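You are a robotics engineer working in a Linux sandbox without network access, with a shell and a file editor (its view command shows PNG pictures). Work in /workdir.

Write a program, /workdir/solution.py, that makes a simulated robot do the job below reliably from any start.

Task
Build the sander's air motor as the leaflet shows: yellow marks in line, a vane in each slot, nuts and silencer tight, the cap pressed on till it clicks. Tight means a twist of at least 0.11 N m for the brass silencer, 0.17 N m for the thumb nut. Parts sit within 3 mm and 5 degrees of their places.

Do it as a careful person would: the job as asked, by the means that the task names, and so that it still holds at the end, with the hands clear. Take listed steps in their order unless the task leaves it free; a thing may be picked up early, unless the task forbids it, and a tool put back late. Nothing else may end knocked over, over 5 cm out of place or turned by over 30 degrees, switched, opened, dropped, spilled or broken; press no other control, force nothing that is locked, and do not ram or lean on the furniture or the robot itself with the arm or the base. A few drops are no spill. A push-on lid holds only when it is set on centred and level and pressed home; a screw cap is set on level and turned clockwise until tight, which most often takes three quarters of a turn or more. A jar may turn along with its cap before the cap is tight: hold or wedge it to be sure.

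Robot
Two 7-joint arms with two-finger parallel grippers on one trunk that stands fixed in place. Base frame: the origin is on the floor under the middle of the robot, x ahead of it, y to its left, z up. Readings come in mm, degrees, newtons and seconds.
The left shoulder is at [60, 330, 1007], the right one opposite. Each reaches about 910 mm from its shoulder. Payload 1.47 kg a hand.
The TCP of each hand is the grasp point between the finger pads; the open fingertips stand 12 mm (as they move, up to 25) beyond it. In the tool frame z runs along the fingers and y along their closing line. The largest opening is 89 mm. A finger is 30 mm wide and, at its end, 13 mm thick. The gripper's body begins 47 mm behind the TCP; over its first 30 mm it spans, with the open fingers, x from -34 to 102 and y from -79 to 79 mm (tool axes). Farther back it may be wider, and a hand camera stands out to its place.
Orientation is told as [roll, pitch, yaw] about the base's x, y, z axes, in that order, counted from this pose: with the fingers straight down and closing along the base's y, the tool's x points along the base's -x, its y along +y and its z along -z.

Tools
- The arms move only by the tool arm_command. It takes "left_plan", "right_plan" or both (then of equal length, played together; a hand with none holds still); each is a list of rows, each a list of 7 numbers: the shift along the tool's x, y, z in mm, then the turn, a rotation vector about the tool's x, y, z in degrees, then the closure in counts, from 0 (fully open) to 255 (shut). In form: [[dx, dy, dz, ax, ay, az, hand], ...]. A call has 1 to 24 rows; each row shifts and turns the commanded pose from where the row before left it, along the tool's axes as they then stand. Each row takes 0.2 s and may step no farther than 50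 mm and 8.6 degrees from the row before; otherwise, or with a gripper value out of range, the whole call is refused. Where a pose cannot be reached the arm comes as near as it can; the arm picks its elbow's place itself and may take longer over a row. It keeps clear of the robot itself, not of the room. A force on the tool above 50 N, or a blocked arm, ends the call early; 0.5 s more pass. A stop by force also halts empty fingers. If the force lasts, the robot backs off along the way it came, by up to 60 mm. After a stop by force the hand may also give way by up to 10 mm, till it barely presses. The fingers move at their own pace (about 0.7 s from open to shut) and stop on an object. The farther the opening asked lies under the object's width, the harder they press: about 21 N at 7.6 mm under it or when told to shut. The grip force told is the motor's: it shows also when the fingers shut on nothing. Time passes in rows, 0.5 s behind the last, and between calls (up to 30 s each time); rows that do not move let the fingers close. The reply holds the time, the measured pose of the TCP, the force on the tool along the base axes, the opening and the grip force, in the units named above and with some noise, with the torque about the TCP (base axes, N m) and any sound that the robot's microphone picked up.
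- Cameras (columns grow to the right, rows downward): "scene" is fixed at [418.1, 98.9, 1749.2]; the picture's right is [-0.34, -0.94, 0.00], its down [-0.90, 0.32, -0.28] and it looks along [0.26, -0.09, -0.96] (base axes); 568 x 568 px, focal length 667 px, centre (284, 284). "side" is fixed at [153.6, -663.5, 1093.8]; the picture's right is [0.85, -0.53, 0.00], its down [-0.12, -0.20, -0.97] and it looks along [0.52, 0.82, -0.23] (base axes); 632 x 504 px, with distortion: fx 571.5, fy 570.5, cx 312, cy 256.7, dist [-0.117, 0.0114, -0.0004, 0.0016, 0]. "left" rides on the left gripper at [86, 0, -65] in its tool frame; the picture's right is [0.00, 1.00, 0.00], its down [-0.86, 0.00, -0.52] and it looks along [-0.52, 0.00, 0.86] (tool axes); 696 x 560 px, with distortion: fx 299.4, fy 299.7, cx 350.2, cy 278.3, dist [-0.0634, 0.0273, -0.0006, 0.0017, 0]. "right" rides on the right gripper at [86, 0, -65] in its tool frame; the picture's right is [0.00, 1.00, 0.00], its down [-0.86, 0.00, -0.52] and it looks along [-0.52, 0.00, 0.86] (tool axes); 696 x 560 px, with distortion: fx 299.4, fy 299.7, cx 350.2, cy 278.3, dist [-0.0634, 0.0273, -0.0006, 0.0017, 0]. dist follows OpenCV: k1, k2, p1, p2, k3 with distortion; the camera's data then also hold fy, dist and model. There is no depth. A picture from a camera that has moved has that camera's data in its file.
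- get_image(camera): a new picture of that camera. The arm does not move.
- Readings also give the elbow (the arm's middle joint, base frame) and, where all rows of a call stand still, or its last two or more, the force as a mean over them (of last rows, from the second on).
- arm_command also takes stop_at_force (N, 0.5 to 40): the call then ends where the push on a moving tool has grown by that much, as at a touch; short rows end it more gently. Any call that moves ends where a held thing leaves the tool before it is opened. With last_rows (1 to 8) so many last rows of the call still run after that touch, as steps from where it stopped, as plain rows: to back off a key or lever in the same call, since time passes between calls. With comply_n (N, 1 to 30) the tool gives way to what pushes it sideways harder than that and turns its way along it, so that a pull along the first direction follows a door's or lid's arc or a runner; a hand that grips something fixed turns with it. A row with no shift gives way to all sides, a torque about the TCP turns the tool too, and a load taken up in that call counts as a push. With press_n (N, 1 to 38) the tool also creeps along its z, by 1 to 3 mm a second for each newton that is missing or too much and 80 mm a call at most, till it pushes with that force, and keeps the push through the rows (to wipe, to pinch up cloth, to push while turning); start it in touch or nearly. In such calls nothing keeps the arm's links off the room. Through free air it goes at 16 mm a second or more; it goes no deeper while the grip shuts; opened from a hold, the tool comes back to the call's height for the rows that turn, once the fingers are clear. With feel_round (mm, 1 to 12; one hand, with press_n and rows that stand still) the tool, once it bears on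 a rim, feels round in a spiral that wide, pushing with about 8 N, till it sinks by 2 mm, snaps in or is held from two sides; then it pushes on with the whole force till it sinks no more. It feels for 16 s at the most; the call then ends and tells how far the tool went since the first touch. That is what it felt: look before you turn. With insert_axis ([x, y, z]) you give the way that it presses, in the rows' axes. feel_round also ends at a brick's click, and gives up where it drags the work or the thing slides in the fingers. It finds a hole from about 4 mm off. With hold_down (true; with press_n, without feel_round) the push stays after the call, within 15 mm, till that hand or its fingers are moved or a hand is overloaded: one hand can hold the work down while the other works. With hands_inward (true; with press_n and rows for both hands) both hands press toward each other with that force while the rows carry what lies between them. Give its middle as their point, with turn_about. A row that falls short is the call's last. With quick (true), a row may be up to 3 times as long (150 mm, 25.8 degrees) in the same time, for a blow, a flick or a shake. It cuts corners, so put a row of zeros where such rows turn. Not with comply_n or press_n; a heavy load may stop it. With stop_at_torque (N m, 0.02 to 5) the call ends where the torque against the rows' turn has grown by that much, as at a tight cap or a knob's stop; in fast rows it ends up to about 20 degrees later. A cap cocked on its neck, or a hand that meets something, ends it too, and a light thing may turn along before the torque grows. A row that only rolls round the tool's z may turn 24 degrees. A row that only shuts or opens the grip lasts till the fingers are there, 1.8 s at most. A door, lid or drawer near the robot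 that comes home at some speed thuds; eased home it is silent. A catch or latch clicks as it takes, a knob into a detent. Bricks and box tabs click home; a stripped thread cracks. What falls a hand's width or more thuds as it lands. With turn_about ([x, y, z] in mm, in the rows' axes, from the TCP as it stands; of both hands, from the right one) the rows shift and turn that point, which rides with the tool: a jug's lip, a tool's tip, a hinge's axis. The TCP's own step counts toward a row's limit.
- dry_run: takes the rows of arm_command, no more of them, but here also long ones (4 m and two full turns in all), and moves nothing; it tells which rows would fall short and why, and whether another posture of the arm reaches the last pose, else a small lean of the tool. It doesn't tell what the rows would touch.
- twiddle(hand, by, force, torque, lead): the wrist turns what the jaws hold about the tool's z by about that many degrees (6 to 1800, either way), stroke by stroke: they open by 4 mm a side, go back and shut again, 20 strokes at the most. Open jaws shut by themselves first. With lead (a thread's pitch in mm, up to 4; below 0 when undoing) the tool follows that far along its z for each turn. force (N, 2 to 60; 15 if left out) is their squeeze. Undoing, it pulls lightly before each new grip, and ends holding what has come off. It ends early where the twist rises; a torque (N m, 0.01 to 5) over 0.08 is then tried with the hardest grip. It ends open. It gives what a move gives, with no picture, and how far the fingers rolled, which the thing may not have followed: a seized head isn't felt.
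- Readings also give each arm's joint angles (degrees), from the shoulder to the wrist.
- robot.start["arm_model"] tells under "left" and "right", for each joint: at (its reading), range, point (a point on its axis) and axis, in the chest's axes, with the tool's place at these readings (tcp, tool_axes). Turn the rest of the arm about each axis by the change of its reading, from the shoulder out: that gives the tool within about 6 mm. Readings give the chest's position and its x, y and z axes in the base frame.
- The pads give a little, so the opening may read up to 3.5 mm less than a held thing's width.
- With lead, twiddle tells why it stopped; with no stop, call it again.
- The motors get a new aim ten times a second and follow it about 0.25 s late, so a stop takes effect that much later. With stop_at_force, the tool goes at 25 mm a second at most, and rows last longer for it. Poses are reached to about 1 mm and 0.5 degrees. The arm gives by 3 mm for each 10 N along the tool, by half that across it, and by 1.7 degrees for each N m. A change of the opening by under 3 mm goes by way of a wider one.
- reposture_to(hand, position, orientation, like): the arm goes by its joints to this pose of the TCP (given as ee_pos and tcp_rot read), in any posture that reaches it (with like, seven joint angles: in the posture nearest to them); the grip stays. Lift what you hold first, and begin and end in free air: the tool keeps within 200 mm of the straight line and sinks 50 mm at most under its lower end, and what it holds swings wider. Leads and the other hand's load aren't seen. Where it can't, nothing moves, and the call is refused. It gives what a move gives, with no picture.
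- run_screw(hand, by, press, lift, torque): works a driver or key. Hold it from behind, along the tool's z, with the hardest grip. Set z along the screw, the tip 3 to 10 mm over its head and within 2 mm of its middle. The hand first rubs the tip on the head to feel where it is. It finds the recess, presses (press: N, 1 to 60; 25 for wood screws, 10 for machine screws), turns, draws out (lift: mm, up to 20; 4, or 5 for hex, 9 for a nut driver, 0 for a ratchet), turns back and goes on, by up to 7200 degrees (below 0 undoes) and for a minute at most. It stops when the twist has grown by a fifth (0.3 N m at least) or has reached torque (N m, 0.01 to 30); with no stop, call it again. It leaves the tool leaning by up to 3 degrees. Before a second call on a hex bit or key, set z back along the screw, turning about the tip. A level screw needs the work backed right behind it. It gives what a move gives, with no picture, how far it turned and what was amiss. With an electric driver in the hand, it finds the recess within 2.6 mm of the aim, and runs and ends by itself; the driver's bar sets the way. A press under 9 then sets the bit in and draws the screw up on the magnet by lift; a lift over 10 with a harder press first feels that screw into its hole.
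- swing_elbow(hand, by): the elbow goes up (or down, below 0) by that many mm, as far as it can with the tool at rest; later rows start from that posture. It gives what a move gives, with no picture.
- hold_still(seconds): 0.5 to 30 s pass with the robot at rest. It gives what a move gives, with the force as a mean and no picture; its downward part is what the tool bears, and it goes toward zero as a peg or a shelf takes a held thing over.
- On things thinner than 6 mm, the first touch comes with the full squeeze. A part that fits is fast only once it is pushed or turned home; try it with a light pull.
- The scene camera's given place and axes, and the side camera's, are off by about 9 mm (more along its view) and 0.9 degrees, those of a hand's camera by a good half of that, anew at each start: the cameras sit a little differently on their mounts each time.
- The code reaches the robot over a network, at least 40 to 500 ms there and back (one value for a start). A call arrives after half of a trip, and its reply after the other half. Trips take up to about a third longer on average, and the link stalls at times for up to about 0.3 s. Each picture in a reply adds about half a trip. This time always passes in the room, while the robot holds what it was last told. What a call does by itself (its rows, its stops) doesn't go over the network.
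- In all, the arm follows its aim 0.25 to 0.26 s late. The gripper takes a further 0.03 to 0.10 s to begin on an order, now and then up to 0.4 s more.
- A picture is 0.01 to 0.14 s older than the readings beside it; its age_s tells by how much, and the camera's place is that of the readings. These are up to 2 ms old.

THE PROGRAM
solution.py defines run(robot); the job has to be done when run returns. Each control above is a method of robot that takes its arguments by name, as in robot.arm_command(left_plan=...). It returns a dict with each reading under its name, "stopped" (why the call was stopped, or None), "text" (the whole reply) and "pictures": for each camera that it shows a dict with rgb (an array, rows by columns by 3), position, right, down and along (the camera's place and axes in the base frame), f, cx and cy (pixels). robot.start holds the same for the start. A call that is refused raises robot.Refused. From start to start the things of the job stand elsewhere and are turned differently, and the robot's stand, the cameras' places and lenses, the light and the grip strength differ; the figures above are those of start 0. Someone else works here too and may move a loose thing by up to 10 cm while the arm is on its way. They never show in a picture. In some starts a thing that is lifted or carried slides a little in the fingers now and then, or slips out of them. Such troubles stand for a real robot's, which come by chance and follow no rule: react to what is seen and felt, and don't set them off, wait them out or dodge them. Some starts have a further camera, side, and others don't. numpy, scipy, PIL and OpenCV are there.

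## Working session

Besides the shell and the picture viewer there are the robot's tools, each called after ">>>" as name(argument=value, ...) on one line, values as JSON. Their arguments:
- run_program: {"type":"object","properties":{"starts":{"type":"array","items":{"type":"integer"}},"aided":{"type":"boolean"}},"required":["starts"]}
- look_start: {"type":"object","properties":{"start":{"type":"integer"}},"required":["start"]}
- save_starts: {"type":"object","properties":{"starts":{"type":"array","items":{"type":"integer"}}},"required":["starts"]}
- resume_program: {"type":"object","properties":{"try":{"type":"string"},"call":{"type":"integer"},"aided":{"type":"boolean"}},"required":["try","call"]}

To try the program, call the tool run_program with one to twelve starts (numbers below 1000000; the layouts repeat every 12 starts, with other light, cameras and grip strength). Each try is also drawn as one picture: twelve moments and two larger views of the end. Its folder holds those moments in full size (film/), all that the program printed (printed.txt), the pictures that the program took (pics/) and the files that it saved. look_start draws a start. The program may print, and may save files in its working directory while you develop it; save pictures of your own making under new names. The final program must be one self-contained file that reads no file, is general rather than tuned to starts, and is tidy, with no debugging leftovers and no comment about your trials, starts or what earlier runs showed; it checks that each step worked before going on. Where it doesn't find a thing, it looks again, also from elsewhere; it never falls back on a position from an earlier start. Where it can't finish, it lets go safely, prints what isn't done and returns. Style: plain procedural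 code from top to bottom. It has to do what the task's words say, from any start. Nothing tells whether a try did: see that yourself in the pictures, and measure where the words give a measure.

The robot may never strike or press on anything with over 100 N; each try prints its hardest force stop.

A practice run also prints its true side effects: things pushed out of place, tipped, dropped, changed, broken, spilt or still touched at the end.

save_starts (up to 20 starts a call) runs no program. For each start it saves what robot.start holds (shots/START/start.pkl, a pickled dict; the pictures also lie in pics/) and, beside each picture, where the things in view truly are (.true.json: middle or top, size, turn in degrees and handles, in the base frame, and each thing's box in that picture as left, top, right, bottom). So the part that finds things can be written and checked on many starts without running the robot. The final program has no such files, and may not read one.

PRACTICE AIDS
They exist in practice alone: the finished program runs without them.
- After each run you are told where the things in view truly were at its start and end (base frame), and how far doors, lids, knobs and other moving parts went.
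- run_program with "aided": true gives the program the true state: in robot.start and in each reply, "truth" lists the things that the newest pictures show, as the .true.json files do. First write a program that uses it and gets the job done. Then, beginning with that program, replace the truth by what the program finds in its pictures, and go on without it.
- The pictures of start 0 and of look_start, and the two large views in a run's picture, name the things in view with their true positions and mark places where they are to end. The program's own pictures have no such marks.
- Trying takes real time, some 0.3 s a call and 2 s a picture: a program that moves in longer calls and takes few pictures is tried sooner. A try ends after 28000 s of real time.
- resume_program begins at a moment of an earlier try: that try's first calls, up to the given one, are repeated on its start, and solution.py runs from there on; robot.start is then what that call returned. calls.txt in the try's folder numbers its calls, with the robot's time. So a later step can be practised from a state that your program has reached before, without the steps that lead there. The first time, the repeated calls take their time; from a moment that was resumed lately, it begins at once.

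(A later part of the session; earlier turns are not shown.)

```bash
cd /workdir && cat src/e_grasp.py
```

```text
# ---------------------------------------------------------------- choosing a grasp

# For each upright part: its width between the pads, the height on it that the pads reach down to,
# and the lowest that a fingertip's corner may come.
GRIPS = {
    "bearing": (32.0, 4.0, 2.0), "rotor": (40.0, 33.0, 27.0), "cylinder": (58.7, 12.0, 6.0),
    "vane": (3.6, 22.0, 18.0), "plate": (58.7, 2.5, 1.8), "nut": (24.4, 7.5, 3.0),
    "cap": (44.8, 4.0, 2.5), "silencer": (22.5, 10.5, 9.5),
}

# For each part that lies anyhow: the widths that it can be pinched at, each with its heights on
# the part and with the directions across it.
ANY_WAY = np.c_[circle(1), np.zeros(24)]
PINCHES = {
    "bearing": [(32.0, [5], ANY_WAY)], "rotor": [(40.0, [38], ANY_WAY)], "nut": [(24.4, [12.5], ANY_WAY)],
    "cap": [(44.8, [6], ANY_WAY)], "silencer": [(22.5, [13], ANY_WAY)],
    "cylinder": [(58.7, [16], ANY_WAY[::12])], "plate": [(58.7, [5], ANY_WAY[::12])],
    "vane": [(11.8, [7, 24], ANY_WAY[::12]), (3.6, [7, 24], ANY_WAY[6::12]), (31.2, [15.6], [(0, 0, 1), (0, 0, -1)])],
}

# The turns from upright in which a part may be let go, where they are not just the ways it may lie.
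LET_GO = {
    "vane": RESTS["vane"] + [(180, 0, 0)], "cylinder": [(0, 0, 0)], "bearing": [(0, angle, 0) for angle in (0, 50, 90)],
    "plate": [(angle, 0, 0) for angle in (0, 60, -60, 75, -75, 180)],
    "nut": [(0, angle, 0) for angle in (0, 54, 90, 105, 180)], "cap": [(0, angle, 0) for angle in (0, 55, 90, 180)],
}

# The room that upright things take: centre, half sizes of a core, rounding round it, and height.
BULK = {
    "bearing": [((0, 0), (0, 0), 16, 10)], "nut": [((0, 0), (0, 0), 12.5, 18)], "cap": [((0, 0), (0, 0), 22.5, 14)],
    "rotor": [((0, 0), (0, 0), 20, 53.5), ((0, 0), (0, 0), 6, 68)],
    "silencer": [((0, 0), (0, 0), 12, 18), ((0, 0), (0, 0), 9, 42)],
    "vane": [((0, 0), (6, 2), 0, 31)],
    "cylinder": [((0, 0), (0, 0), 29.5, 32), ((0, 0), (0, 22), 20, 32), ((0, 0), (0, 45), 10, 32)],
    "plate": [((0, 0), (0, 0), 29.5, 10), ((0, 0), (0, 22), 20, 10), ((0, 0), (0, 45), 10, 10),
              ((0, 0), (0, 0), 19.5, 15)],
    "vane block": [((0, 0), (24, 100), 0, 20)], "rotor block": [((0, 0), (32, 60), 0, 32)],
    "housing": [((0, -26), (34, 86), 0, 0), ((0, -26), (49.5, 107.5), 0, -27)]
               + [((0, y), (0, 0), 3, STUD_TOP) for y in STUD_Y]
               + [((x, y - 26), (0, 0), 4.5, -23) for x in (-41, 41) for y in (-99, 99)],
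}


def distance_to_things(points, without=None):
    """How far points are from the nearest thing on the bench, up to 99."""
    least = np.full(points.shape[:-1], 99.0)
    for name, frame in state["things"].items():
        if name == without or np.linalg.norm(points[..., ::16, :2] - frame[:2, 3], axis=-1).min() > 180:
            continue
        pieces = BULK[kind_of(name)]
        if not stands(frame):
            body = carry(frame, np.vstack(SOLIDS[kind_of(name)]))
            frame = pose(body.mean(0))
            pieces = [((0, 0), np.ptp(body, axis=0)[:2] / 2, 0, body[:, 2].max() - frame[2, 3])]
        local = carry(inverse(frame), points)
        for centre, half, rounding, top in pieces:
            beside = np.linalg.norm(np.maximum(abs(local[..., :2] - centre) - half, 0), axis=-1) - rounding
            least = np.minimum(least, np.maximum(beside, local[..., 2] - top))
    return least


def clearance(frames, width, without=None):
    """For each of some hand poses, its least distance from the bench, the things on it and
    the leaflet, which leans back from just behind the farthest parts."""
    frames, body = np.array(frames), hand_points(width)
    points = body @ frames[:, :3, :3].transpose(0, 2, 1) + frames[:, None, :3, 3]
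    height = points[..., 2] - state["bench"]
    bench = np.where(body[:, 2] < -20, height - 4, np.where(height > 0.2, 30, 0))
    leaflet = np.maximum(815, frames[:, :1, 3] + 25 * frames[:, :1, 2] + 40) + 0.65 * height - points[..., 0]
    return np.min([bench, leaflet, distance_to_things(points + (0, 0, 0.5), without)], (0, 2))


def grip_pose(kind, yaw, tilt):
    """The hand's pose in an upright part's frame. The hand leans about the closing line only, so
    that the pads lie flat on the part; the part then sits nearer to the fingertips' lower corner.
    A vane is held by the pads' edge instead, which keeps the fingers off the rotor's shaft."""
    width, reach_down, corner = GRIPS[kind]
    aside = -9.0 if kind == "vane" else np.clip(0.45 * tilt, -8, 8)
    drop = 15 * abs(np.sin(np.radians(tilt))) - aside * np.sin(np.radians(tilt))
    tip = upright((0, 0, max(reach_down, corner + drop)), yaw) @ FINGERS_DOWN @ pose(turn=(0, tilt, 0))
    return tip @ pose((aside, 0, -fingertip(width)))


def usual_grips(kind):
    """The ways to hold an upright part: its width, how much wider the fingers open, the grips and their costs."""
    yaws = {"vane": (0, 180), "cylinder": (90, 270, 78, 102, 258, 282)}
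    yaws["plate"] = yaws["cylinder"]
    tilts = (6,) if kind == "vane" else range(-50, 55, 5)
    grips = np.array([grip_pose(kind, yaw, tilt) for yaw in yaws.get(kind, range(0, 360, 15)) for tilt in tilts])
    return [(GRIPS[kind][0], 14, grips, np.zeros(len(grips)))]


def odd_grips(kind, part):
    """The ways to hold a part as it lies, told like the usual ones. The fingertips' lower corner
    goes as far below the pinched point as what the part lies on allows."""
    groups = []
    for width, heights, directions in PINCHES[kind]:
        grips, costs = [], []
        for closing in np.array(directions) @ part[:3, :3].T:
            if abs(closing[2]) > (0.5 if kind == "vane" else 0.12):
                continue
            down = (closing * closing[2] - (0, 0, 1)) / np.linalg.norm(closing[:2])
            level = np.eye(4)
            level[:3, :3] = np.transpose([np.cross(closing, down), closing, down])
            for height in heights:
                level[:3, 3] = carry(part, (0, 0, height))
                below = min(9.0, level[2, 3] - lowest(kind, part) - 0.6)
                for tilt in range(-65, 70, 5):
                    sine, cosine = np.sin(np.radians(tilt)), np.cos(np.radians(tilt))
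                    for aside in (0, 7, 11, 14, -7, -11, -14):
                        depth = (below - 15 * abs(sine) - aside * sine) / cosine
                        if min(depth, 15 - abs(aside)) > 0.35 * below and depth < 14:
                            hand = level @ pose(turn=(0, tilt, 0)) @ pose((-aside, 0, depth - fingertip(width)))
                            grips.append(inverse(part) @ hand)
                            costs.append(10 + 0.4 * abs(aside) - 0.5 * depth)
        if grips:
            groups.append((width, 8, np.array(grips), np.array(costs)))
    return groups


def strain(hand, frames):
    """How awkward poses are for an arm; infinite where they cannot be held or left upward."""
    length = np.maximum(stretch(hand, frames), stretch(hand, raised(frames, 20)))
    margin, hang, lean = 180 - abs(roll(hand, frames) - 180), droop(hand, frames), 180 - tilt_of(frames)
    cost = (0.5 * np.maximum(0, length - 622) + 0.3 * np.maximum(0, 30 - margin) + 40 * np.maximum(0, 0.1 - hang)
            + 0.3 * lean + 0.02 * np.maximum(0, lean - 40) ** 2 + 4 * np.maximum(0, -SIDE[hand] * bearing_of(hand, frames) - 38))
    barred = (length > ARM_LENGTH) | (margin < 10) | (hang < -0.15) | (lean > 66)
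    for frame in state["barred"][hand]:
        barred = barred | (gap(frames, frame) < 60) & ((frames[..., :3, :3] * frame[:3, :3]).sum((-1, -2)) > 2.92)
    return np.where(barred, np.inf, cost)


def roll_between(hand, a, b):
    return abs(roll(hand, a) - roll(hand, b))


def best_grasp(hand, name, targets, target_costs):
    """The easiest way to take a part and to put it at one of the targets, or None. A vane goes into
    the rotor, which is the target that costs nothing, in its usual grip only."""
    kind, part = kind_of(name), state["things"][name]
    groups = usual_grips(kind) if stands(part) else []
    if np.any(target_costs) or not stands(part) and kind != "vane":
        groups += odd_grips(kind, part)
    best, limit = None, np.inf
    for width, gape, grips, costs in groups:
        costs = costs + strain(hand, part @ grips) + 0.02 * roll_between(hand, part @ grips, state["aim"][hand])
        grips, costs = grips[costs < limit], costs[costs < limit]
        if not len(grips):
            continue
        room = np.minimum(*(clearance(part @ grips, width + more, name) for more in (0, gape)))
        grips, costs = grips[room > 1], (costs + 2 * np.maximum(0, 8 - room))[room > 1]
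        ends = targets @ grips[:, None]
        tips = ends[..., 2, 3] + fingertip(width) * ends[..., 2, 2] - abs(ends[..., 2, :2]) @ (15, width / 2 + 17)
        falls = np.maximum(0, state["bench"] + 0.9 - tips)
        ends[..., 2, 3] += falls
        totals = (costs[:, None] + target_costs + strain(hand, ends) + np.where(falls < 12, 6 * falls, np.inf)
                  + 0.02 * roll_between(hand, ends, part @ grips[:, None]))
        order = np.argsort(totals, None)
        for first in range(0, min(len(order), 6000), 100):
            rows, columns = np.unravel_index(order[first:first + 100], totals.shape)
            if not totals[rows[0], columns[0]] < limit:
                break
            room = np.minimum(*(clearance(ends[rows, columns], width + more, name) for more in (0, 8)))
            sums = np.where(room > 0.8, totals[rows, columns] + np.maximum(0, 6 - room), np.inf)
            if sums.min() < limit:
                limit, at = sums.min(), sums.argmin()
                best = {"cost": limit, "hand": hand, "name": name, "width": width, "gape": gape, "grip": grips[rows[at]],
                        "target": raised(targets[columns[at]], falls[rows[at], columns[at]]), "targets": (targets, target_costs)}
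    return best


def easiest(plans):
    return min(filter(None, plans), key=lambda plan: plan["cost"], default=None)


def resting_places(hand, name, next_hands):
    """Poses at free spots of the bench in which a part can be set down for a better grip, and their
    costs. Upright is best; a part that lies should lie across the way to the shoulder."""
    kind = kind_of(name)
    spots = np.array([(x, y, state["bench"]) for x in range(500, 760, 15) for y in range(-400, 401, 15)])
    room = distance_to_things(spots[:, None], name)[:, 0] - np.ptp(np.vstack(SOLIDS[kind]), axis=0).max() / 2
    far = {h: np.linalg.norm((spots - state["shoulder"][h])[:, :2], axis=1) for h in HANDS}
    farthest = np.maximum(far[hand], np.min([far[h] for h in next_hands], 0))
    ranks = (0.02 * np.linalg.norm(spots - state["things"][name][:3, 3], axis=1) + 0.1 * np.maximum(0, farthest - 560)
             + 0.3 * np.maximum(0, 60 - room) + np.where((room > 15) & (farthest < 680), 0, np.inf))
    places, costs = [], []
    for _ in range(4):
        spot_at, rank = spots[ranks.argmin()], ranks.min()
        ranks[np.linalg.norm(spots - spot_at, axis=1) < 60] = np.inf
        ahead = bearing_of(hand, pose(spot_at))
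        for turn in LET_GO.get(kind, RESTS[kind]):
            lying = pose(turn=turn) @ pose((0, 0, -MIDDLE[kind]))
            lying = raised(lying, -lowest(kind, lying))
            tilt = tilt_of(lying) % 180 if kind == "vane" else tilt_of(lying)
            for yaw in range(0, 360, 15):
                places.append(upright(spot_at, ahead + yaw) @ lying)
                along = abs((upright((0, 0, 0), yaw) @ lying)[0, 1 if kind == "plate" else 2])
                costs.append(1 + rank + 2 * tilt + 100 * along)
    return np.array(places), np.array(costs)


def best_drag(hand, name):
    """The easiest way to drag a part into the open, with the shut fingertips on its top, or None.
    It is best dragged along its own axis, so that it does not roll."""
    kind, part = kind_of(name), state["things"][name]
    body, middle = carry(part, np.vstack(SOLIDS[kind])), middle_of(kind, part)
    ways = np.array([(*way, 0) for length in (30, 55, 80) for way in circle(length)])
    lengths = np.linalg.norm(ways, axis=1)
    room = distance_to_things(body + (0, 0, 1) + ways[:, None, None] * np.linspace(0, 1, 7)[:, None, None], name).min(2)
    outside = np.linalg.norm(np.maximum(0, abs(middle + ways - (640, 0, 0)) - (130, 400, np.inf)), axis=1)
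    way_costs = (3 * np.maximum(0, 45 - room[:, -1]) + 10 * np.maximum(0, np.minimum(room[:, 0], 3) - room.min(1))
                 + 0.2 * lengths + 2 * outside + 40 * (1 - abs(ways @ part[:3, 2]) / lengths))
    frames = np.array([hand_pose((0, 0, 0), yaw) @ pose(turn=(0, tilt, 0)) for yaw in range(0, 360, 15) for tilt in range(-50, 55, 25)])
    corners = np.c_[-15 * np.sign(frames[:, 2, 0].round(3)), np.zeros(len(frames)), np.full(len(frames), fingertip(0))]
    frames[:, :3, 3] = np.r_[middle[:2], body[:, 2].max()] - (frames[:, :3, :3] @ corners[..., None])[..., 0]
    costs = strain(hand, frames) + 0.02 * roll_between(hand, frames, state["aim"][hand])
    for at in way_costs.argsort()[:16] if costs.min() < np.inf else ():
        totals = way_costs[at] + costs + strain(hand, pose(ways[at]) @ frames)
        for share in np.linspace(0, 1, 5):
            live = totals < np.inf
            if live.any():
                clear = clearance(pose(share * ways[at]) @ frames[live], 0, name)
                totals[live] += np.where(clear > 0.5, np.maximum(0, 6 - clear), np.inf)
        if totals.min() < np.inf:
            return {"cost": totals.min(), "hand": hand, "name": name, "start": frames[totals.argmin()], "way": ways[at]}
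    return None


# ---------------------------------------------------------------- knowing where things are

LOOSE = {"bearing": 2, "rotor block": 1, "cylinder": 1, "vane block": 1, "plate": 1, "nut": 2, "cap": 1}
STANDS_IN = {"rotor": "rotor block", "silencer": "rotor block", "vane": "vane block"}
GOOD_SCORE = {"bearing": 0.5, "cap": 0.6, "nut": 0.5, "cylinder": 0.45, "plate": 0.68, "housing": 0.65,
              "vane block": 0.72, "rotor block": 0.72}
LOOKOUTS = [(560, 230), (560, -200), (720, 200), (720, -170), (600, 20), (760, 20), (620, -380), (620, 400)]


def wanted(kind):
    """The names of the things of a kind that have not been taken yet."""
    count = {"vane": 5, **LOOSE}.get(kind, 1)
    names = [f"{kind} {k + 1}" for k in range(count)] if count > 1 else [kind]
    return [name for name in names if name not in state["taken"]]


def loose(kind):
    """Those of them whose place is known."""
    return [name for name in wanted(kind) if name in state["things"]]


def note(name, frame):
    """Records where a thing is, and with a block where the parts in it are."""
    state["things"][name] = frame
    if name == "rotor block":
        contents = {"rotor": pose((0, 26, 10)), "silencer": pose((0, -34, 25))}
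    elif name == "vane block":
        contents = {f"vane {k + 1}": pose((0, (2 - k) * VANE_PITCH, 8)) for k in range(5)}
    else:
        contents = {}
    for part, place in contents.items():
        if part not in state["taken"] and part not in state["strayed"]:
            state["things"][part] = frame @ place


def mislay(name, near):
    """Counts a part as lying anyhow, somewhere near a pose."""
    state["things"].pop(name, None)
    state["taken"].discard(name)
    state["strayed"][name] = near[:3, 3]


def miss(name):
    """Forgets where the parts of a kind are, as one was not as expected, and ends the attempt.
    The second time, that one counts as lying anyhow."""
    if name in state["missed"] or name in state["strayed"]:
        mislay(name, state["things"][name])
    else:
        for other in set(loose(kind_of(name))) - set(state["strayed"]):
            del state["things"][other]
    state["missed"].add(name)
    raise Mishap(f"the {kind_of(name)} could not be gripped")


def survey(view, kinds):
    """Finds the loose things of some kinds in a view, where they stand as they should."""
    for kind in kinds:
        names = wanted(kind)
        if not names or any(name in state["strayed"] for name in names):
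            continue
        found = [frame for score, frame in spot(view, kind, count=len(names)) if score > GOOD_SCORE[kind]]
        if found and kind in GRIPS:
            for name in loose(kind):
                del state["things"][name]
        for name, frame in zip(names, found):
            if kind == "vane block" and name in state["things"]:
                turned = abs(wrap(yaw_of(frame) - yaw_of(state["things"][name]))) > 90
                frame = frame @ upright((0, 0, 0), 180 * turned)
            note(name, frame)
            show("  survey " + name, frame)  # dbg


def look_round(place, sides=(50, 170, 290)):
    """Views of a spot from several sides, by the nearer hand."""
    hand = min(HANDS, key=lambda h: np.linalg.norm(place[:2] - state["shoulder"][h][:2]))
    park(OTHER[hand])
    ahead = np.radians(bearing_of(hand, pose(place)))
    views = []
    for turned in sorted(sides, reverse=bool(roll(hand, state["aim"][hand]) > 180)):
        goals = np.array([within_reach(hand, hand_pose((*place[:2], state["bench"]), np.degrees(ahead) + SIDE[hand] * turned,
                                                       (lean * np.sin(ahead), -lean * np.cos(ahead), 0)) @ pose((0, 0, -height)))
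                          for lean in (0, 12, 24) for height in (85, 110, 135, 160)])
        aside = np.linalg.norm(np.cross(np.r_[place[:2], state["bench"]] - goals[:, :3, 3], goals[:, :3, 2]), axis=1)
        costs = aside + 0.3 * goals[:, 2, 3] - 0.5 * tilt_of(goals) + 20 * np.maximum(0, 18 - clearance(goals, 89))
        travel(hand, goals[costs.argmin()], 89)
        views.append(look(hand))
    return views


def examine(name, near):
    """Looks from all sides for a part that lies anyhow near a place. Tells whether it was made out."""
    kind = kind_of(name)
    frame = make_out(look_round(near), kind, near)
    if frame is not None and np.linalg.norm((middle_of(kind, frame) - near)[:2]) > 35:
        near = middle_of(kind, frame)
        frame = make_out(look_round(near), kind, near)
    if frame is not None:
        show(f"  examined {name} tilt {tilt_of(frame):.0f} middle {middle_of(kind, frame)}", frame)  # dbg
        state["things"][name], state["strayed"][name] = frame, middle_of(kind, frame)
    return frame is not None


def overviews():
    """Views of the bench: from overhead first, then from the hands, part by part."""
    for hand in HANDS:
        park(hand)
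    yield look("scene")
    for x, y in LOOKOUTS:
        hand = "left" if y > 0 else "right"
        park(OTHER[hand])
        travel(hand, hand_pose((x, y, state["bench"] + 230), bearing_of(hand, pose((x, y, 0))) + SIDE[hand] * 20), 89)
        yield look(hand)


def find(kind):
    """Makes sure that a part of a kind has been found, and every one of them that has strayed."""
    def sought():
        unknown = [name for name in wanted(kind) if name not in state["things"]]
        return [name for name in unknown if name in state["strayed"]] or ([] if loose(kind) else unknown)

    if not sought():
        return
    tried = []
    for view in overviews():
        survey(view, [STANDS_IN.get(kind, kind)] if "tool" in view else LOOSE)
        for name in sought():
            last = state["strayed"].get(name, state["things"]["housing"][:3, 3])
            places = [place for place, _ in patches(view, kind, (700, 0), (320, 560), 1.5, last)[0]]
            for place in places[:3] + [last]:
                if all(np.linalg.norm((place - other)[:2]) > 30 for other in tried):
                    tried.append(place)
                    if examine(name, place):
                        break
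        if not sought():
            return
    raise Trouble(f"the {kind} is nowhere to be seen")


def measure(view, kind, guess, reach=9.0):
    """An upright part's exact pose near a guess, and the share of its edges seen there."""
    yaws = {"rotor": np.arange(-36, 36, 4), "slots": np.arange(-36, 36, 3), "cylinder": np.arange(-8, 9, 2),
            "plate": np.arange(-8, 9, 2), "vane": (-4, 0, 4)}.get(kind, (0,))
    rough = search(view, kind, guess, shifts(guess, reach, 1.0, yaws))
    frame, found = fit([view], kind, rough, (3, 3, 0.03, 0.01, 0.01, 4 if len(yaws) > 1 else 0.01))
    return frame, found.mean()
```

```bash
cd /workdir && cat src/f_handle.py
```

```text
# ---------------------------------------------------------------- taking and placing

def spun(frame, period=15):
    return [frame @ upright((0, 0, 0), yaw) for yaw in range(0, 360, period)]


def sight(plan):
    """Goes over an upright part and measures where it stands. Gives the plan anew for that place, or None."""
    hand, name = plan["hand"], plan["name"]
    travel(hand, raised(state["things"][name] @ plan["grip"], 40), min(89, GRIPS[kind_of(name)][0] + 30))
    part, share = measure(look(hand), kind_of(name), state["things"][name])
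    show(f"  {name} seen {share:.2f} off {gap(part, state['things'][name]):.1f}", part)  # dbg
    if share < SEEN:
        miss(name)
    if kind_of(name) in STANDS_IN:
        state["missed"].discard(name)
    state["things"][name] = part
    return best_grasp(hand, name, *plan["targets"])


def grasp(plan):
    """Takes a part as planned and lifts it. The fingertips feel for what a flat part lies on."""
    hand, name, width, grip = plan["hand"], plan["name"], plan["width"], plan["grip"]
    kind, part = kind_of(name), state["things"][name]
    goal = part @ grip
    print(f"  grasp {name} {hand} w {width} cost {plan['cost']:.0f} lean {180 - tilt_of(goal):.0f} droop {droop(hand, goal):.2f} roll {roll(hand, goal):.0f} -> lean {180 - tilt_of(plan['target'] @ grip):.0f} droop {droop(hand, plan['target'] @ grip):.2f} roll {roll(hand, plan['target'] @ grip):.0f} tilt {tilt_of(plan['target']):.0f} at", plan['target'][:3, 3].round())  # dbg
    travel(hand, raised(goal, 24), width + plan["gape"])
    flat = carry(goal, hand_points(width))[:, 2].min() < lowest(kind, part) + 1 and not stands(part)
    descend(hand, raised(goal, -2.5 * flat), 1.5 if flat else 4, 3 if flat else 6)
    if tool(hand)[2, 3] > goal[2, 3] + 2.5 or not arrived(hand, goal):
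        print("  touched on the way down", tool(hand)[2, 3] - goal[2, 3], force(hand))  # dbg
        state["barred"][hand].append(goal)
        lift(hand, 30)
        miss(name)
    print("  down", tool(hand)[:3, 3] - goal[:3, 3], force(hand), state["reading"][hand + "_joint angles"])  # dbg
    set_fingers(hand, 0)
    in_hand = inverse(tool(hand)) @ part
    in_hand[1, 3] = inverse(grip)[1, 3]
    if kind == "vane" and stands(part):
        in_hand[:3, :3] = inverse(grip)[:3, :3]
    state["held"][hand] = {"name": name, "width": width, "pose": in_hand, "origin": part}
    if not holding(hand):
        print("  not held", opening(hand))  # dbg
        del state["held"][hand]
        set_fingers(hand, max(width, opening(hand)) + plan["gape"])
        lift(hand, 30)
        miss(name)
    state["taken"].add(name)
    del state["things"][name]
    lift(hand, 30)
    check_hold(hand)


def release(hand):
    """Opens the fingers and draws them up. Gives the name of the part that they held."""
    look(hand)  # dbg
    held = state["held"].pop(hand)
    set_fingers(hand, held["width"] + 8)
    lift(hand, 30)
    return held["name"]


def downward(hand):
    """The way down, in the tool's axes."""
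    return (-tool(hand)[2, :3]).tolist()


def feel_in(hand, width=3):
    """Feels round with the held part, which rests on something, till it sinks or is held from two sides."""
    follow(hand, [state["aim"][hand]] * 3, press_n=8, feel_round=width, insert_axis=downward(hand))
    told(state["reading"])  # dbg


def set_down(hand, place, hover, into_block=False):
    """Lowers the held part onto the bench or into its block, and lets go of it."""
    goal = place @ inverse(state["held"][hand]["pose"])
    travel(hand, raised(goal, hover))
    descend(hand, raised(goal, -3), 1.5, 3)
    if into_block and tool(hand)[2, 3] > goal[2, 3] + 8 and holding(hand):
        feel_in(hand, 5)
        descend(hand, raised(state["aim"][hand], goal[2, 3] - state["aim"][hand][2, 3]), 1.5, 3)
    print("  set down", tool(hand)[:3, 3] - goal[:3, 3], force(hand), state["reading"][hand + "_joint angles"])  # dbg
    lift(hand, 0.8)
    name = release(hand)
    if into_block or stands(place) and name not in state["strayed"]:
        state["taken"].discard(name)
        state["things"][name] = place
    else:
        mislay(name, place)


def put_back(hand):
    """Frees a hand after a mishap: what it still holds goes back to where it came from. A part
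    lost over its block may have dropped back in, so it is looked for there first."""
    held = state["held"][hand]
    name = held["name"]
    from_block = kind_of(name) in STANDS_IN and name not in state["strayed"]
    set_fingers(hand, 0)
    if opening(hand) > 1:
        look(hand)  # dbg
        held["width"] = opening(hand)
        set_down(hand, held["origin"], 45, from_block)
        return
    del state["held"][hand]
    if from_block:
        state["taken"].discard(name)
        state["missed"].add(name)
        state["things"][name] = held["origin"]
    else:
        mislay(name, tool(hand))


def drag(plan):
    """Drags a part that no grip can get at into the open."""
    hand, name, start = plan["hand"], plan["name"], plan["start"]
    part = state["things"][name]
    park(OTHER[hand])
    travel(hand, raised(start, 15), 0)
    descend(hand, raised(start, lowest(kind_of(name), part) + 1 - carry(start, hand_points(0))[:, 2].min()), 1.5, 4)
    print("  drag", name, hand, plan["way"], "lean", 180 - tilt_of(start), tool(hand)[2, 3] - start[2, 3], force(hand))  # dbg
    aim = state["aim"][hand]
    follow(hand, [aim] * 6 + line(hand, aim, pose(plan["way"]) @ aim, 5), press_n=5, insert_axis=downward(hand))
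    print("  dragged", tool(hand)[:3, 3] - start[:3, 3], force(hand))  # dbg
    lift(hand, 30)
    mislay(name, pose(plan["way"]) @ part)


def fetch(kind, places, entry, hands=HANDS):
    """Takes a part of a kind and brings it over one of some places of the housing's frame, higher
    than its entry height. A part that cannot go there as it lies is first set down in a better
    way; strays come first. Gives the hand and that place."""
    targets = state["things"]["housing"] @ np.array(places)
    for _ in range(6):
        find(kind)
        plan = None
        for names in ([name for name in loose(kind) if name in {*state["strayed"], *state["missed"]}], loose(kind)):
            plan = (plan or easiest(best_grasp(hand, name, targets, 0) for name in names for hand in hands)
                    or easiest(best_grasp(hand, name, *resting_places(hand, name, hands)) for name in names for hand in HANDS))
        if not plan:
            plan = easiest(best_drag(hand, name) for name in loose(kind) if name in state["strayed"] for hand in HANDS)
            if not plan:
                miss(loose(kind)[0])
            drag(plan)
            continue
        hand = plan["hand"]
        park(OTHER[hand])
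        if stands(state["things"][plan["name"]]):
            plan = sight(plan)
            if not plan:
                continue
        grasp(plan)
        if plan["targets"][0] is targets:
            place = inverse(state["things"]["housing"]) @ plan["target"]
            travel(hand, raised(state["housing"][hand] @ place @ inverse(state["held"][hand]["pose"]), entry + 10))
            look(hand)  # dbg
            return hand, place
        set_down(hand, plan["target"], 15)
    raise Mishap(f"the {kind} could not be set upright")


NUDGES = [(0, 0), (0, 0), (0, 0.7), (0, -0.7), (0.8, 0), (-0.8, 0), (0, 0), (0.7, 1.2), (-0.7, -1.2), (-0.7, 1.2), (0.7, -1.2)]


def lower(hand, seat, entry, end, enough, limit=7.0):
    """Lowers the held part from above its entry height to its end height, or till it rests lower
    than enough. Wherever it lands on an edge it tries a little aside, and at last it feels round."""
    in_hand = state["held"][hand]["pose"]
    height = entry + 7
    for nudge in NUDGES + [None]:
        if nudge:
            goal = seat @ pose((*nudge, 0)) @ inverse(in_hand)
            for _ in range(3):
                move(hand, raised(goal, height + 2.5))
                if gap(tool(hand), goal) < 1.3:
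                    break
        else:
            feel_in(hand, 5)
            goal[:2, 3] = state["aim"][hand][:2, 3]
        touched = holding(hand) and descend(hand, raised(goal, end), limit / 3, limit)
        height = (tool(hand) @ in_hand)[2, 3] - seat[2, 3]
        show(f"  lower {nudge} {touched} F {force(hand)}", inverse(seat) @ tool(hand) @ in_hand)  # dbg
        if height < enough or not holding(hand):
            return
    raise Mishap(f"the {kind_of(state['held'][hand]['name'])} does not go in")


def press(place, newtons=0, hands=HANDS):
    """Touches a spot of the housing's frame with shut fingertips, and presses on it if asked.
    Gives the height over that spot at which it was felt in the end."""
    options = []
    for hand in hands:
        aim = state["aim"][hand]
        point = carry(state["housing"][hand], place) + (0, 0, fingertip(0))
        frames = np.array([hand_pose(point, yaw) for yaw in yaw_and_lean(aim)[0] + np.arange(0, 360, 15)])
        costs = (strain(hand, frames) + 0.05 * roll_between(hand, frames, aim) + 0.1 * gap(frames, aim)
                 + 10 * np.maximum(0, 7 - clearance(raised(frames, 7), 0)))
        options.append((costs.min(), hand, frames[costs.argmin()]))
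    _, hand, goal = min(options, key=lambda option: option[0])
    park(OTHER[hand])
    travel(hand, raised(goal, 14), 0)
    touched = descend(hand, raised(goal, -5), 2, 4)
    print("  touch", hand, tool(hand)[2, 3] - goal[2, 3], force(hand))  # dbg
    if touched and newtons:
        follow(hand, [state["aim"][hand]] * 10, press_n=newtons)
        print("  pressed", tool(hand)[2, 3] - goal[2, 3], force(hand), state["heard"][-8:])  # dbg
    height = tool(hand)[2, 3] - goal[2, 3]
    move(hand, raised(goal, 35), 10)
    return height


def views_of(place):
    """Views of a spot of the housing's frame, each with the housing's pose for it: first by the
    hand that is there, then from all sides."""
    point = state["things"]["housing"] @ place
    hand = min(HANDS, key=lambda h: gap(state["aim"][h], point))
    yield look(hand), state["housing"][hand]
    for view in look_round(point[:3, 3]):
        yield view, state["housing"][view["hand"]]


def check_seat(name, place):
    """Makes sure by eye that a part sits at its place in the housing's frame. Gives its pose there."""
    kind = kind_of(name)
    state["things"][name] = state["things"]["housing"] @ place
    for view, housing in views_of(place):
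        found, share = measure(view, kind, housing @ place, 2)
        show(f"  {kind} seated {share:.2f}", inverse(housing @ place) @ found)  # dbg
        if share > 0.35 and gap(found, housing @ place) < 2.5:
            return inverse(housing) @ found
    mislay(name, state["things"][name])
    raise Mishap(f"the {kind} does not sit at its place")


def slot(angle, radius=14.2, z=14.5):
    """A vane's pose over the rotor's slot at an angle, in the housing's frame."""
    return upright((0, 0, z), angle) @ pose((radius, 0, 0))


def count_vanes(expected):
    """Looks which slots of the rotor are empty. Tells whether as many as expected hold a vane."""
    fill = np.zeros(5)
    for view, housing in views_of(pose()):
        rotor, share = measure(view, "slots", housing @ upright((0, 0, ROTOR_Z), state["rotor yaw"]), 1)
        if share < SEEN:
            continue
        state["rotor yaw"] = yaw_of(inverse(housing) @ rotor)
        angles = state["rotor yaw"] + 72 * np.arange(5)
        tops = np.array([carry(housing @ slot(angle, 0, 31), np.linspace((11, 0, 0), (18, 0, 0), 8)) for angle in angles])
        fill = np.maximum(fill, materials(colours(view, pixels(view, tops)))["brown"].mean(1))
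        print("  slots", round(share, 2), angles.round() % 360, fill)  # dbg
        state["empty slots"] = np.flatnonzero(fill < 0.4)
        taken = [name for name in state["taken"] if kind_of(name) == "vane"]
        for name, angle in zip(taken, angles[fill >= 0.4]):
            state["things"][name] = state["things"]["housing"] @ slot(angle, z=0.3)
        if len(state["empty slots"]) == 5 - expected:
            return True
    return False


# ---------------------------------------------------------------- turning things tight

def reach_round(foot, height, width, yaw=None):
    """Sets the open fingers of the better hand upright round a part that stands at a spot of the
    housing's frame, with their tips at a height over its foot. Gives the hand."""
    goals = {}
    for hand in HANDS:
        point = carry(state["housing"][hand], foot) + (0, 0, height + fingertip(width))
        ahead = bearing_of(hand, pose(point)) - 45 if yaw is None else yaw_of(state["housing"][hand]) + yaw
        goals[hand] = hand_pose(point, ahead)
    hand = min(HANDS, key=lambda h: stretch(h, goals[h]))
    park(OTHER[hand])
    travel(hand, raised(goals[hand], 25), width + 10)
    if descend(hand, goals[hand], 3, 5):
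        lift(hand, 30)
        raise Mishap("the fingers do not get round the part")
    return hand


def stroke(hand, width, angle, pitch):
    """Grips, turns clockwise, opens and turns back. Tells whether the twist rose on the way;
    the hand then stays where that happened."""
    count = int(np.ceil(abs(angle) / 24))
    step = angle / count
    ask_opening(hand, width - 8)
    shut = state["closure"][hand]
    ask_opening(hand, width + 8)
    wide = state["closure"][hand]
    rows = ([[0, 0, 0, 0, 0, 0, shut]] + [[0, 0, pitch * step / 360, 0, 0, step, shut]] * count
            + [[0, 0, 0, 0, 0, 0, wide]] + [[0, 0, 0, 0, 0, -step, wide]] * count)
    stopped = command("arm_command", **{hand + "_plan": rows}, stop_at_torque=0.1)["stopped"]
    if stopped:
        print("  stroke", stopped)  # dbg
        resume_aim(hand)
    else:
        state["aim"][hand] = raised(state["aim"][hand], -pitch * angle / 360)
    return bool(stopped)


def twist(hand, angle):
    """Rolls the hand clockwise by a small angle and gives the torque that then resists it."""
    rows = [[0, 0, 0, 0, 0, turn, state["closure"][hand]] for turn in (angle, 0, 0)]
    command("arm_command", **{hand + "_plan": rows})
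    state["aim"][hand] = state["aim"][hand] @ upright((0, 0, 0), angle)
    return state["reading"][hand + "_wrist_torque"][2]
```

```bash
cd /workdir && cat src/g_steps.py; cat dev/mk.sh dev/full.py dev/wrap.py
```

```text
# ---------------------------------------------------------------- the steps

def find_housing():
    """The housing's rough pose, and the overhead view that shows it."""
    for hand in HANDS:
        park(hand)
    view = look("scene")
    score, guess = spot(view, "housing")[0]
    show(f"housing {score:.2f}", guess)  # dbg
    if score < GOOD_SCORE["housing"]:
        raise Mishap("the housing is not to be seen")
    return raised(guess, HOUSING_HEIGHT), view


def get_ready():
    guess, view = find_housing()
    for hand in ("right", "left"):
        calibrate(hand, guess)
    housing = state["things"]["housing"] = state["housing"]["left"]
    state["bench"] = np.mean([state["housing"][hand][2, 3] for hand in HANDS]) - HOUSING_HEIGHT
    rough = search(view, "housing", guess, shifts(guess, 4, 1.0, range(-2, 3)))
    shown, _ = fit([view], "housing", rough, (15, 15, 25, 1, 1, 2), reaches=(4, 3, 2, 1.5, 1.5))
    state["mount error"]["scene"] = inverse(view["eye"]) @ housing @ inverse(shown) @ view["eye"]
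    survey(next(overviews()), LOOSE)


def fit_bearing(height):
    hand, place = fetch("bearing", spun(pose((0, 0, height + 7.8))), 2)
    place = raised(place, -7.8)
    lower(hand, state["housing"][hand] @ place, 10, 6.8, 8.3)
    name = release(hand)
    for newtons in (15, 25, 35):
        felt = press((0, 0, height + 10), newtons)
        if felt < 1.5:
            break
    check_seat(name, place)
    if felt > 2.5:
        mislay(name, state["things"][name])
        raise Mishap("the bearing does not go home")


def fit_rotor():
    hand, place = fetch("rotor", spun(pose((0, 0, ROTOR_Z))), 22)
    lower(hand, state["housing"][hand] @ place, 22, -3, 9)
    state["rotor yaw"] = yaw_of(check_seat(release(hand), place))


def fit_cylinder():
    hand, place = fetch("cylinder", [pose()], 52)
    lower(hand, state["housing"][hand] @ place, 52, -3, 12)
    check_seat(release(hand), place)
    if not count_vanes(0):
        raise Trouble("the rotor's slots cannot be made out")


def fit_vane():
    """A vane goes in where the bore is a little wider than it needs. It then swings the rotor on,
    which brings the next slot there, and is let go where the bore keeps it deep in its slot."""
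    empty = state["empty slots"]
    angle = ((state["rotor yaw"] + 72 * empty - 165) % 360).min() + 165
    hand, place = fetch("vane", spun(slot(angle), 180), 17.5, ["right"])
    facing, housing = inverse(slot(angle)) @ place, state["housing"][hand]
    rotor, share = measure(look(hand), "slots", housing @ upright((0, 0, ROTOR_Z), angle), 1)
    show(f"  rotor {share:.2f} for {angle:.1f}", inverse(housing) @ rotor)  # dbg
    if share > SEEN:
        angle += wrap(yaw_of(inverse(housing) @ rotor) - angle, 72)
        housing = upright(np.r_[(rotor[:2, 3] + housing[:2, 3]) / 2, housing[2, 3]], yaw_of(housing))
    lower(hand, housing @ slot(angle) @ facing, 17.5, 0, 7, 4)
    if holding(hand):
        grip = facing @ inverse(state["held"][hand]["pose"])
        follow(hand, [housing @ slot(*at) @ grip for at in np.linspace((angle, 14.2), (156, 13.4), 12)[1:]])
        print("  swung", force(hand))  # dbg
    name = release(hand)
    if not count_vanes(6 - len(empty)):
        mislay(name, housing)
        raise Mishap("the vane is not in its slot")


def settle_vanes():
    """Turns the rotor by its shaft, leaning it toward the narrow side of the bore, which pushes the
    first vanes home again."""
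    hand = reach_round((0, 0, ROTOR_Z), 59, 12)
    set_fingers(hand, 4)
    move(hand, pose(-1.5 * state["housing"][hand][:3, 0]) @ state["aim"][hand])
    stroke(hand, 12, 216, 0)
    set_fingers(hand, 20)
    lift(hand, 30)
    if not count_vanes(5):
        raise Trouble("not every slot holds a vane")


def fit_plate():
    hand, place = fetch("plate", spun(pose((0, 0, PLATE_Z)), 180), 19)
    lower(hand, state["housing"][hand] @ place, 19, -3, 10)
    check_seat(release(hand), place)


def set_on_thread(kind, feet, entry):
    """Sets a nut or the silencer on one of some threads, given by where its foot is to end."""
    hand, place = fetch(kind, [frame for foot in feet for frame in spun(pose(foot) @ pose((0, 0, 4)))], entry - 4)
    place = raised(place, -4)
    seat = state["housing"][hand] @ place
    for _ in range(3):
        lower(hand, seat, entry, 0, entry + 8, 4)
        if not holding(hand) or gap(tool(hand) @ state["held"][hand]["pose"], seat) < 2:
            break
    if holding(hand):
        feel_in(hand)
        show("  felt", inverse(state["housing"][hand] @ place) @ tool(hand) @ state["held"][hand]["pose"])  # dbg
    check_seat(release(hand), raised(place, THREAD_START))


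def set_nut():
    seated = [state["things"][name] for name in state["taken"] if kind_of(name) == "nut"]
    free = [y for y in STUD_Y if all(gap(nut, state["things"]["housing"] @ pose((0, y, 0))) > 10 for nut in seated)]
    set_on_thread("nut", [(0, y, NUT_Z) for y in free], 12)


def tighten_nut(y):
    """Quick strokes run the nut nearly down; the last turn and the twist are done with the hardest grip."""
    width, height = GRIPS["nut"][0], THREAD_START
    for _ in range(3):
        hand = reach_round((0, y, NUT_Z + max(0, height)), 8.5, width)
        for _ in range(max(1, int((height - 1) / NUT_PITCH * 360 / 264))):
            if stroke(hand, width, 264, NUT_PITCH):
                set_fingers(hand, 0)
                for _ in range(3):
                    twist(hand, -24)
                set_fingers(hand, width + 8)
                break
        for _ in range(3):
            stopped = command("twiddle", hand=hand, by=720, lead=NUT_PITCH, torque=NUT_TORQUE)["stopped"] or ""
            told(state["reading"])  # dbg
            resume_aim(hand)
            if stopped:
                break
        set_fingers(hand, width + 8)
        lift(hand, 30)
        height = press((0, y, NUT_Z + 18))
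        if "torque" in stopped and abs(height) < 2:
            return
    raise Trouble("the nut does not get tight")


def fit_cap():
    hand, place = fetch("cap", spun(pose((0, 0, CAP_Z + 1))), 6)
    state["heard"] = ""
    lower(hand, state["housing"][hand] @ place, 6, -2, 1.5, 5)
    check_seat(release(hand), place)
    for newtons in (15, 25, 35):
        press((0, 0, CAP_Z + 14.7), newtons)
        if "snap" in state["heard"] or "click" in state["heard"]:
            return
    raise Trouble("the cap did not click")


def set_silencer():
    set_on_thread("silencer", [(0, PORT_Y, SILENCER_Z)], 10)


def tighten_silencer():
    """Quarter turns keep the pads on the silencer's flats; the last one goes in small steps, by feel."""
    width, height = GRIPS["silencer"][0], THREAD_START
    for _ in range(3):
        hand = reach_round((0, PORT_Y, SILENCER_Z + max(0, height)), 10, width, -45)
        first_yaw, torque = yaw_and_lean(state["aim"][hand])[0], 0
        for _ in range(int(height / SILENCER_PITCH * 4) + 4):
            if stroke(hand, width, 90, SILENCER_PITCH):
                break
        for _ in range(4):
            set_fingers(hand, 0)
            while torque < SILENCER_TORQUE and wrap(first_yaw - yaw_and_lean(state["aim"][hand])[0]) < 92:
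                torque = twist(hand, 4)
                print("  twist", torque, opening(hand), force(hand))  # dbg
            set_fingers(hand, width + 8)
            if torque >= SILENCER_TORQUE:
                break
            move(hand, state["aim"][hand] @ upright((0, 0, 0), -90))
        lift(hand, 45)
        height = press((0, PORT_Y, SILENCER_Z + 42))
        if torque >= SILENCER_TORQUE and abs(height) < 2:
            return
    raise Trouble("the silencer does not get tight")


STEPS = [
    ("finding the housing", get_ready),
    ("lower bearing", fit_bearing, -10),
    ("rotor", fit_rotor),
    ("cylinder", fit_cylinder),
    *[(f"vane {k + 1}", fit_vane) for k in range(5)],
    ("settling the vanes", settle_vanes),
    ("end plate", fit_plate),
    ("upper bearing", fit_bearing, PLATE_Z + 5),
    *[(f"nut {k + 1}", set_nut) for k in range(2)],
    *[(f"tightening nut {k + 1}", tighten_nut, y) for k, y in enumerate(STUD_Y)],
    ("cap", fit_cap),
    ("silencer", set_silencer),
    ("tightening the silencer", tighten_silencer),
]


def persist(title, step, *arguments):
    """Does a step, and after a mishap frees the hands and begins it anew."""
    for attempt in range(1, ATTEMPTS + 1):
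        try:
            for hand in list(state["held"]):
                put_back(hand)
            return step(*arguments)
        except Mishap as mishap:
            if attempt == ATTEMPTS:
                raise
            print(f"{title}: {mishap}; trying again")
            for hand in HANDS:
                resume_aim(hand)


def clear_hands():
    for hand in HANDS:
        park(hand)


def run(robot):
    begin(robot)
    for done, step in enumerate(STEPS):
        try:
            persist(*step)
        except Trouble as trouble:
            print(f"Stopped: {trouble}. Not done: {', '.join(title for title, *_ in STEPS[done:])}.")
            break
    else:
        print("The air motor is built.")
    try:
        persist("clearing the hands", clear_hands)
    except Trouble as trouble:
        print(f"The hands are not clear: {trouble}.")
#!/bin/bash
# mk.sh [resume pickle] [list of step numbers] [chaos dict]
cd /workdir && (cat src/[a-y]_*.py dev/wrap.py; echo "RESUME, ONLY, CHAOS = '$1', ${2:-None}, ${3:-dict()}"; cat dev/full.py) > solution.py && python3 -m py_compile solution.py
import traceback
_begin, _persist, _run, _follow = begin, persist, run, follow
ALL = list(STEPS)
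def begin(robot):
    global STEPS
    _begin(robot) if not RESUME else restore(robot, RESUME)
    STEPS = [s for k, s in enumerate(ALL) if (k >= state.get('next', 0)) and (k in ONLY if ONLY else True)]
    _log['rng'] = np.random.default_rng(int(abs(state['reading']['left_ee_pos'][0]) * 10)); _log['chaos'] = dict(CHAOS)
    if 'by' in CHAOS:
        x = robot.start['truth'] if 'truth' in robot.start else []
        x = [t for t in x if t['name'] == 'ball bearing'][0]['centre'][:2]
        n = int(np.argmin([np.hypot(x[0] - a, x[1] - b) for a, b in [(556,184),(539,158),(536,222),(612,144),(613,201),(529,196),(529,166),(708,193),(565,102),(573,177),(609,208),(585,155)]]))
        _log['chaos'] = {k: 1 for k in CHAOS['by'].get(n, '').split()}; _log['rng'] = np.random.default_rng(n + 100 * CHAOS.get('seed', 0))
def persist(title, step, *a):
    print('==', title)
    try:
        _persist(title, step, *a)
    except Trouble as e:
        _print('FAILED', title, repr(e)); print(traceback.format_exc()); look('scene'); raise
    k = [s[0] for s in ALL].index(title) + 1 if title in [s[0] for s in ALL] else 99
    state['next'] = k; save(str(k))
    if k == len(ALL): _print('ALL DONE')
    if title in ('settling the vanes', 'vane 5'): print('  RADII', radii(look(min(HANDS, key=lambda h: gap(state['aim'][h], state['things']['housing'])))))
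def follow(hand, poses, **o):
    held = state['held'].get(hand)
    if held and not o and len(poses) > 8 and _log['chaos'].get(kind_of(held['name']), 0) > 0 and held['name'] not in state['strayed']:
        rng = _log['rng']; _log['chaos'][kind_of(held['name'])] -= 1
        k = rng.integers(3, max(4, len(poses) // 2)); _follow(hand, poses[:k])
        at = state['aim'][hand]; ahead = np.radians(bearing_of(hand, at))
        lean = pose(turn=rng.choice([-1, 1]) * rng.uniform(35, 60) * np.array([np.cos(ahead), np.sin(ahead), 0]))
        tipped = raised(at, 25); tipped[:3, :3] = lean[:3, :3] @ at[:3, :3]
        _follow(hand, line(hand, at, tipped, 20)); print('  CHAOS drop', held['name'], at[:3, 3].round())
        set_fingers(hand, held['width'] + 25); ask_opening(hand, 0); _follow(hand, line(hand, state['aim'][hand], at, 20))
        return 'the held thing left the tool'
    return _follow(hand, poses, **o)
def run(robot):
    try:
        _run(robot)
    except Exception as e:
        print(traceback.format_exc()); _print('CRASH', repr(e))
def radii(v):
    H=state['housing'][v['hand']]
    rot,share=measure(v,'slots',H@upright((0,0,ROTOR_Z),156),1.5)
    out=[]
    yaw=yaw_of(inverse(H)@rot); yaw=156+wrap(yaw-156,72)
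    for k in range(5):
        a=yaw-72*k
        rs=np.arange(4,29,.1); F=upright(np.r_[rot[:2,3],H[2,3]+31.3],yaw_of(H)+a)
        pts=np.array([[carry(F,(r,y,0)) for r in rs] for y in (-.6,0,.6)])
        c=colours(v,pixels(v,pts),cv2.INTER_CUBIC).mean(0); s=c[:,0]-c[:,2]
        top=np.percentile(s,80)
        if top<35: continue
        on=np.flatnonzero(s>.62*top)
        out.append(f"{a%360:.0f}:{rs[on[-1]]-5.7:.1f}")
    return ' '.join(out)

# ---- dev wrapper
import pickle, os, time as _time
np.set_printoptions(precision=2, suppress=True, linewidth=200)
_print = print
def print(*a, **k):
    if 'file' in k: return _print(*a, **k)
    with open('log.txt', 'a') as f: _print(*a, file=f)
_command, _look, _log = command, look, dict(n=0, t0=_time.time())
def command(name, **a):
    r = _command(name, **a); _log['n'] += 1
    if r.get('truth') is not None: _log['truth'] = r['truth']
    if 'time' in r:
        h = a.get('hand') or ('left' if 'left_plan' in a else 'right' if 'right_plan' in a else _log.get('h', 'left')); _log['h'] = h
        o = {k: v for k, v in a.items() if not k.endswith('plan')}
        extra = [k + ':' + str(v) for k, v in r.items() if not k.startswith(('left', 'right', 'chest')) and k not in ('text', 'time', 'pictures', 'truth', 'stopped')]
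        with open('trace.txt', 'a') as f:
            print(_log['n'], r['time'], name[:7], h[0], len(a.get(h + '_plan', [])), o or '', r[h + '_ee_pos'], r[h + '_tcp_rot'], 'F', r[h + '_contact_force'], 'T', r[h + '_wrist_torque'], 'w', r[h + '_grip_width'], r[h + '_gripper_force'], 'J', [round(j) for j in r[h + '_joint angles']], (r['stopped'] or '')[:70], *[e for e in extra if not e.startswith('stopped in')], file=f)
    return r
def look(camera):
    v = _look(camera)
    pickle.dump({k: x for k, x in v.items() if k != 'image'} | dict(gains=state['gains'][camera], truth=_log.get('truth'), held=state['held'].get(camera), things=dict(state['things']), bench=state['bench'], housing=dict(state['housing'])), open(f"v{_log['n']:04d}.pkl", 'wb'))
    if camera in state['held'] and _log.get('truth'):
        name, held = state['held'][camera]['name'], state['held'][camera]['pose']; k = kind_of(name)
        mid = carry(v['tool'] @ held, (0, 0, dict(bearing=5, rotor=34, cylinder=16, vane=15.7, plate=7.5, nut=9, cap=7, silencer=21)[k]))
        near = [t for t in _log['truth'] if t['name'].endswith(k)]
        if near:
            t = min(near, key=lambda t: np.linalg.norm(t['centre'] - mid))
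            print('  TRUE', _log['n'], name, (t['centre'] - mid).round(1), 'tool', ((t['centre'] - mid) @ v['tool'][:3, :3]).round(1), 'tilt', t['tilt'], 'w', opening(camera))
    return v
def save(tag):
    pickle.dump(({k: v for k, v in state.items() if k != 'robot'}, _log['n']), open(f'state_{tag}.pkl', 'wb'))
    print('SAVED', tag, 'call', _log['n'], 'sim', state['reading']['time'], 'real', round(_time.time() - _log['t0']))
def restore(robot, path):
    s, n = pickle.load(open(path, 'rb')); state.update(s); state['robot'] = robot; _log['n'] = n
    if 'time' in robot.start: state['reading'] = robot.start
def show(tag, T):
    print(tag, T[:3, 3].round(2), turn_of(T).round(1))
def start_up(robot, path):
    restore(robot, path); state.setdefault('taken', set()); state.setdefault('held', {})
def told(r):
    print('   |', ' | '.join(l for l in r['text'].split('\n') if not l.startswith(('left_', 'right_', 'chest', 'time')))[:260])
```

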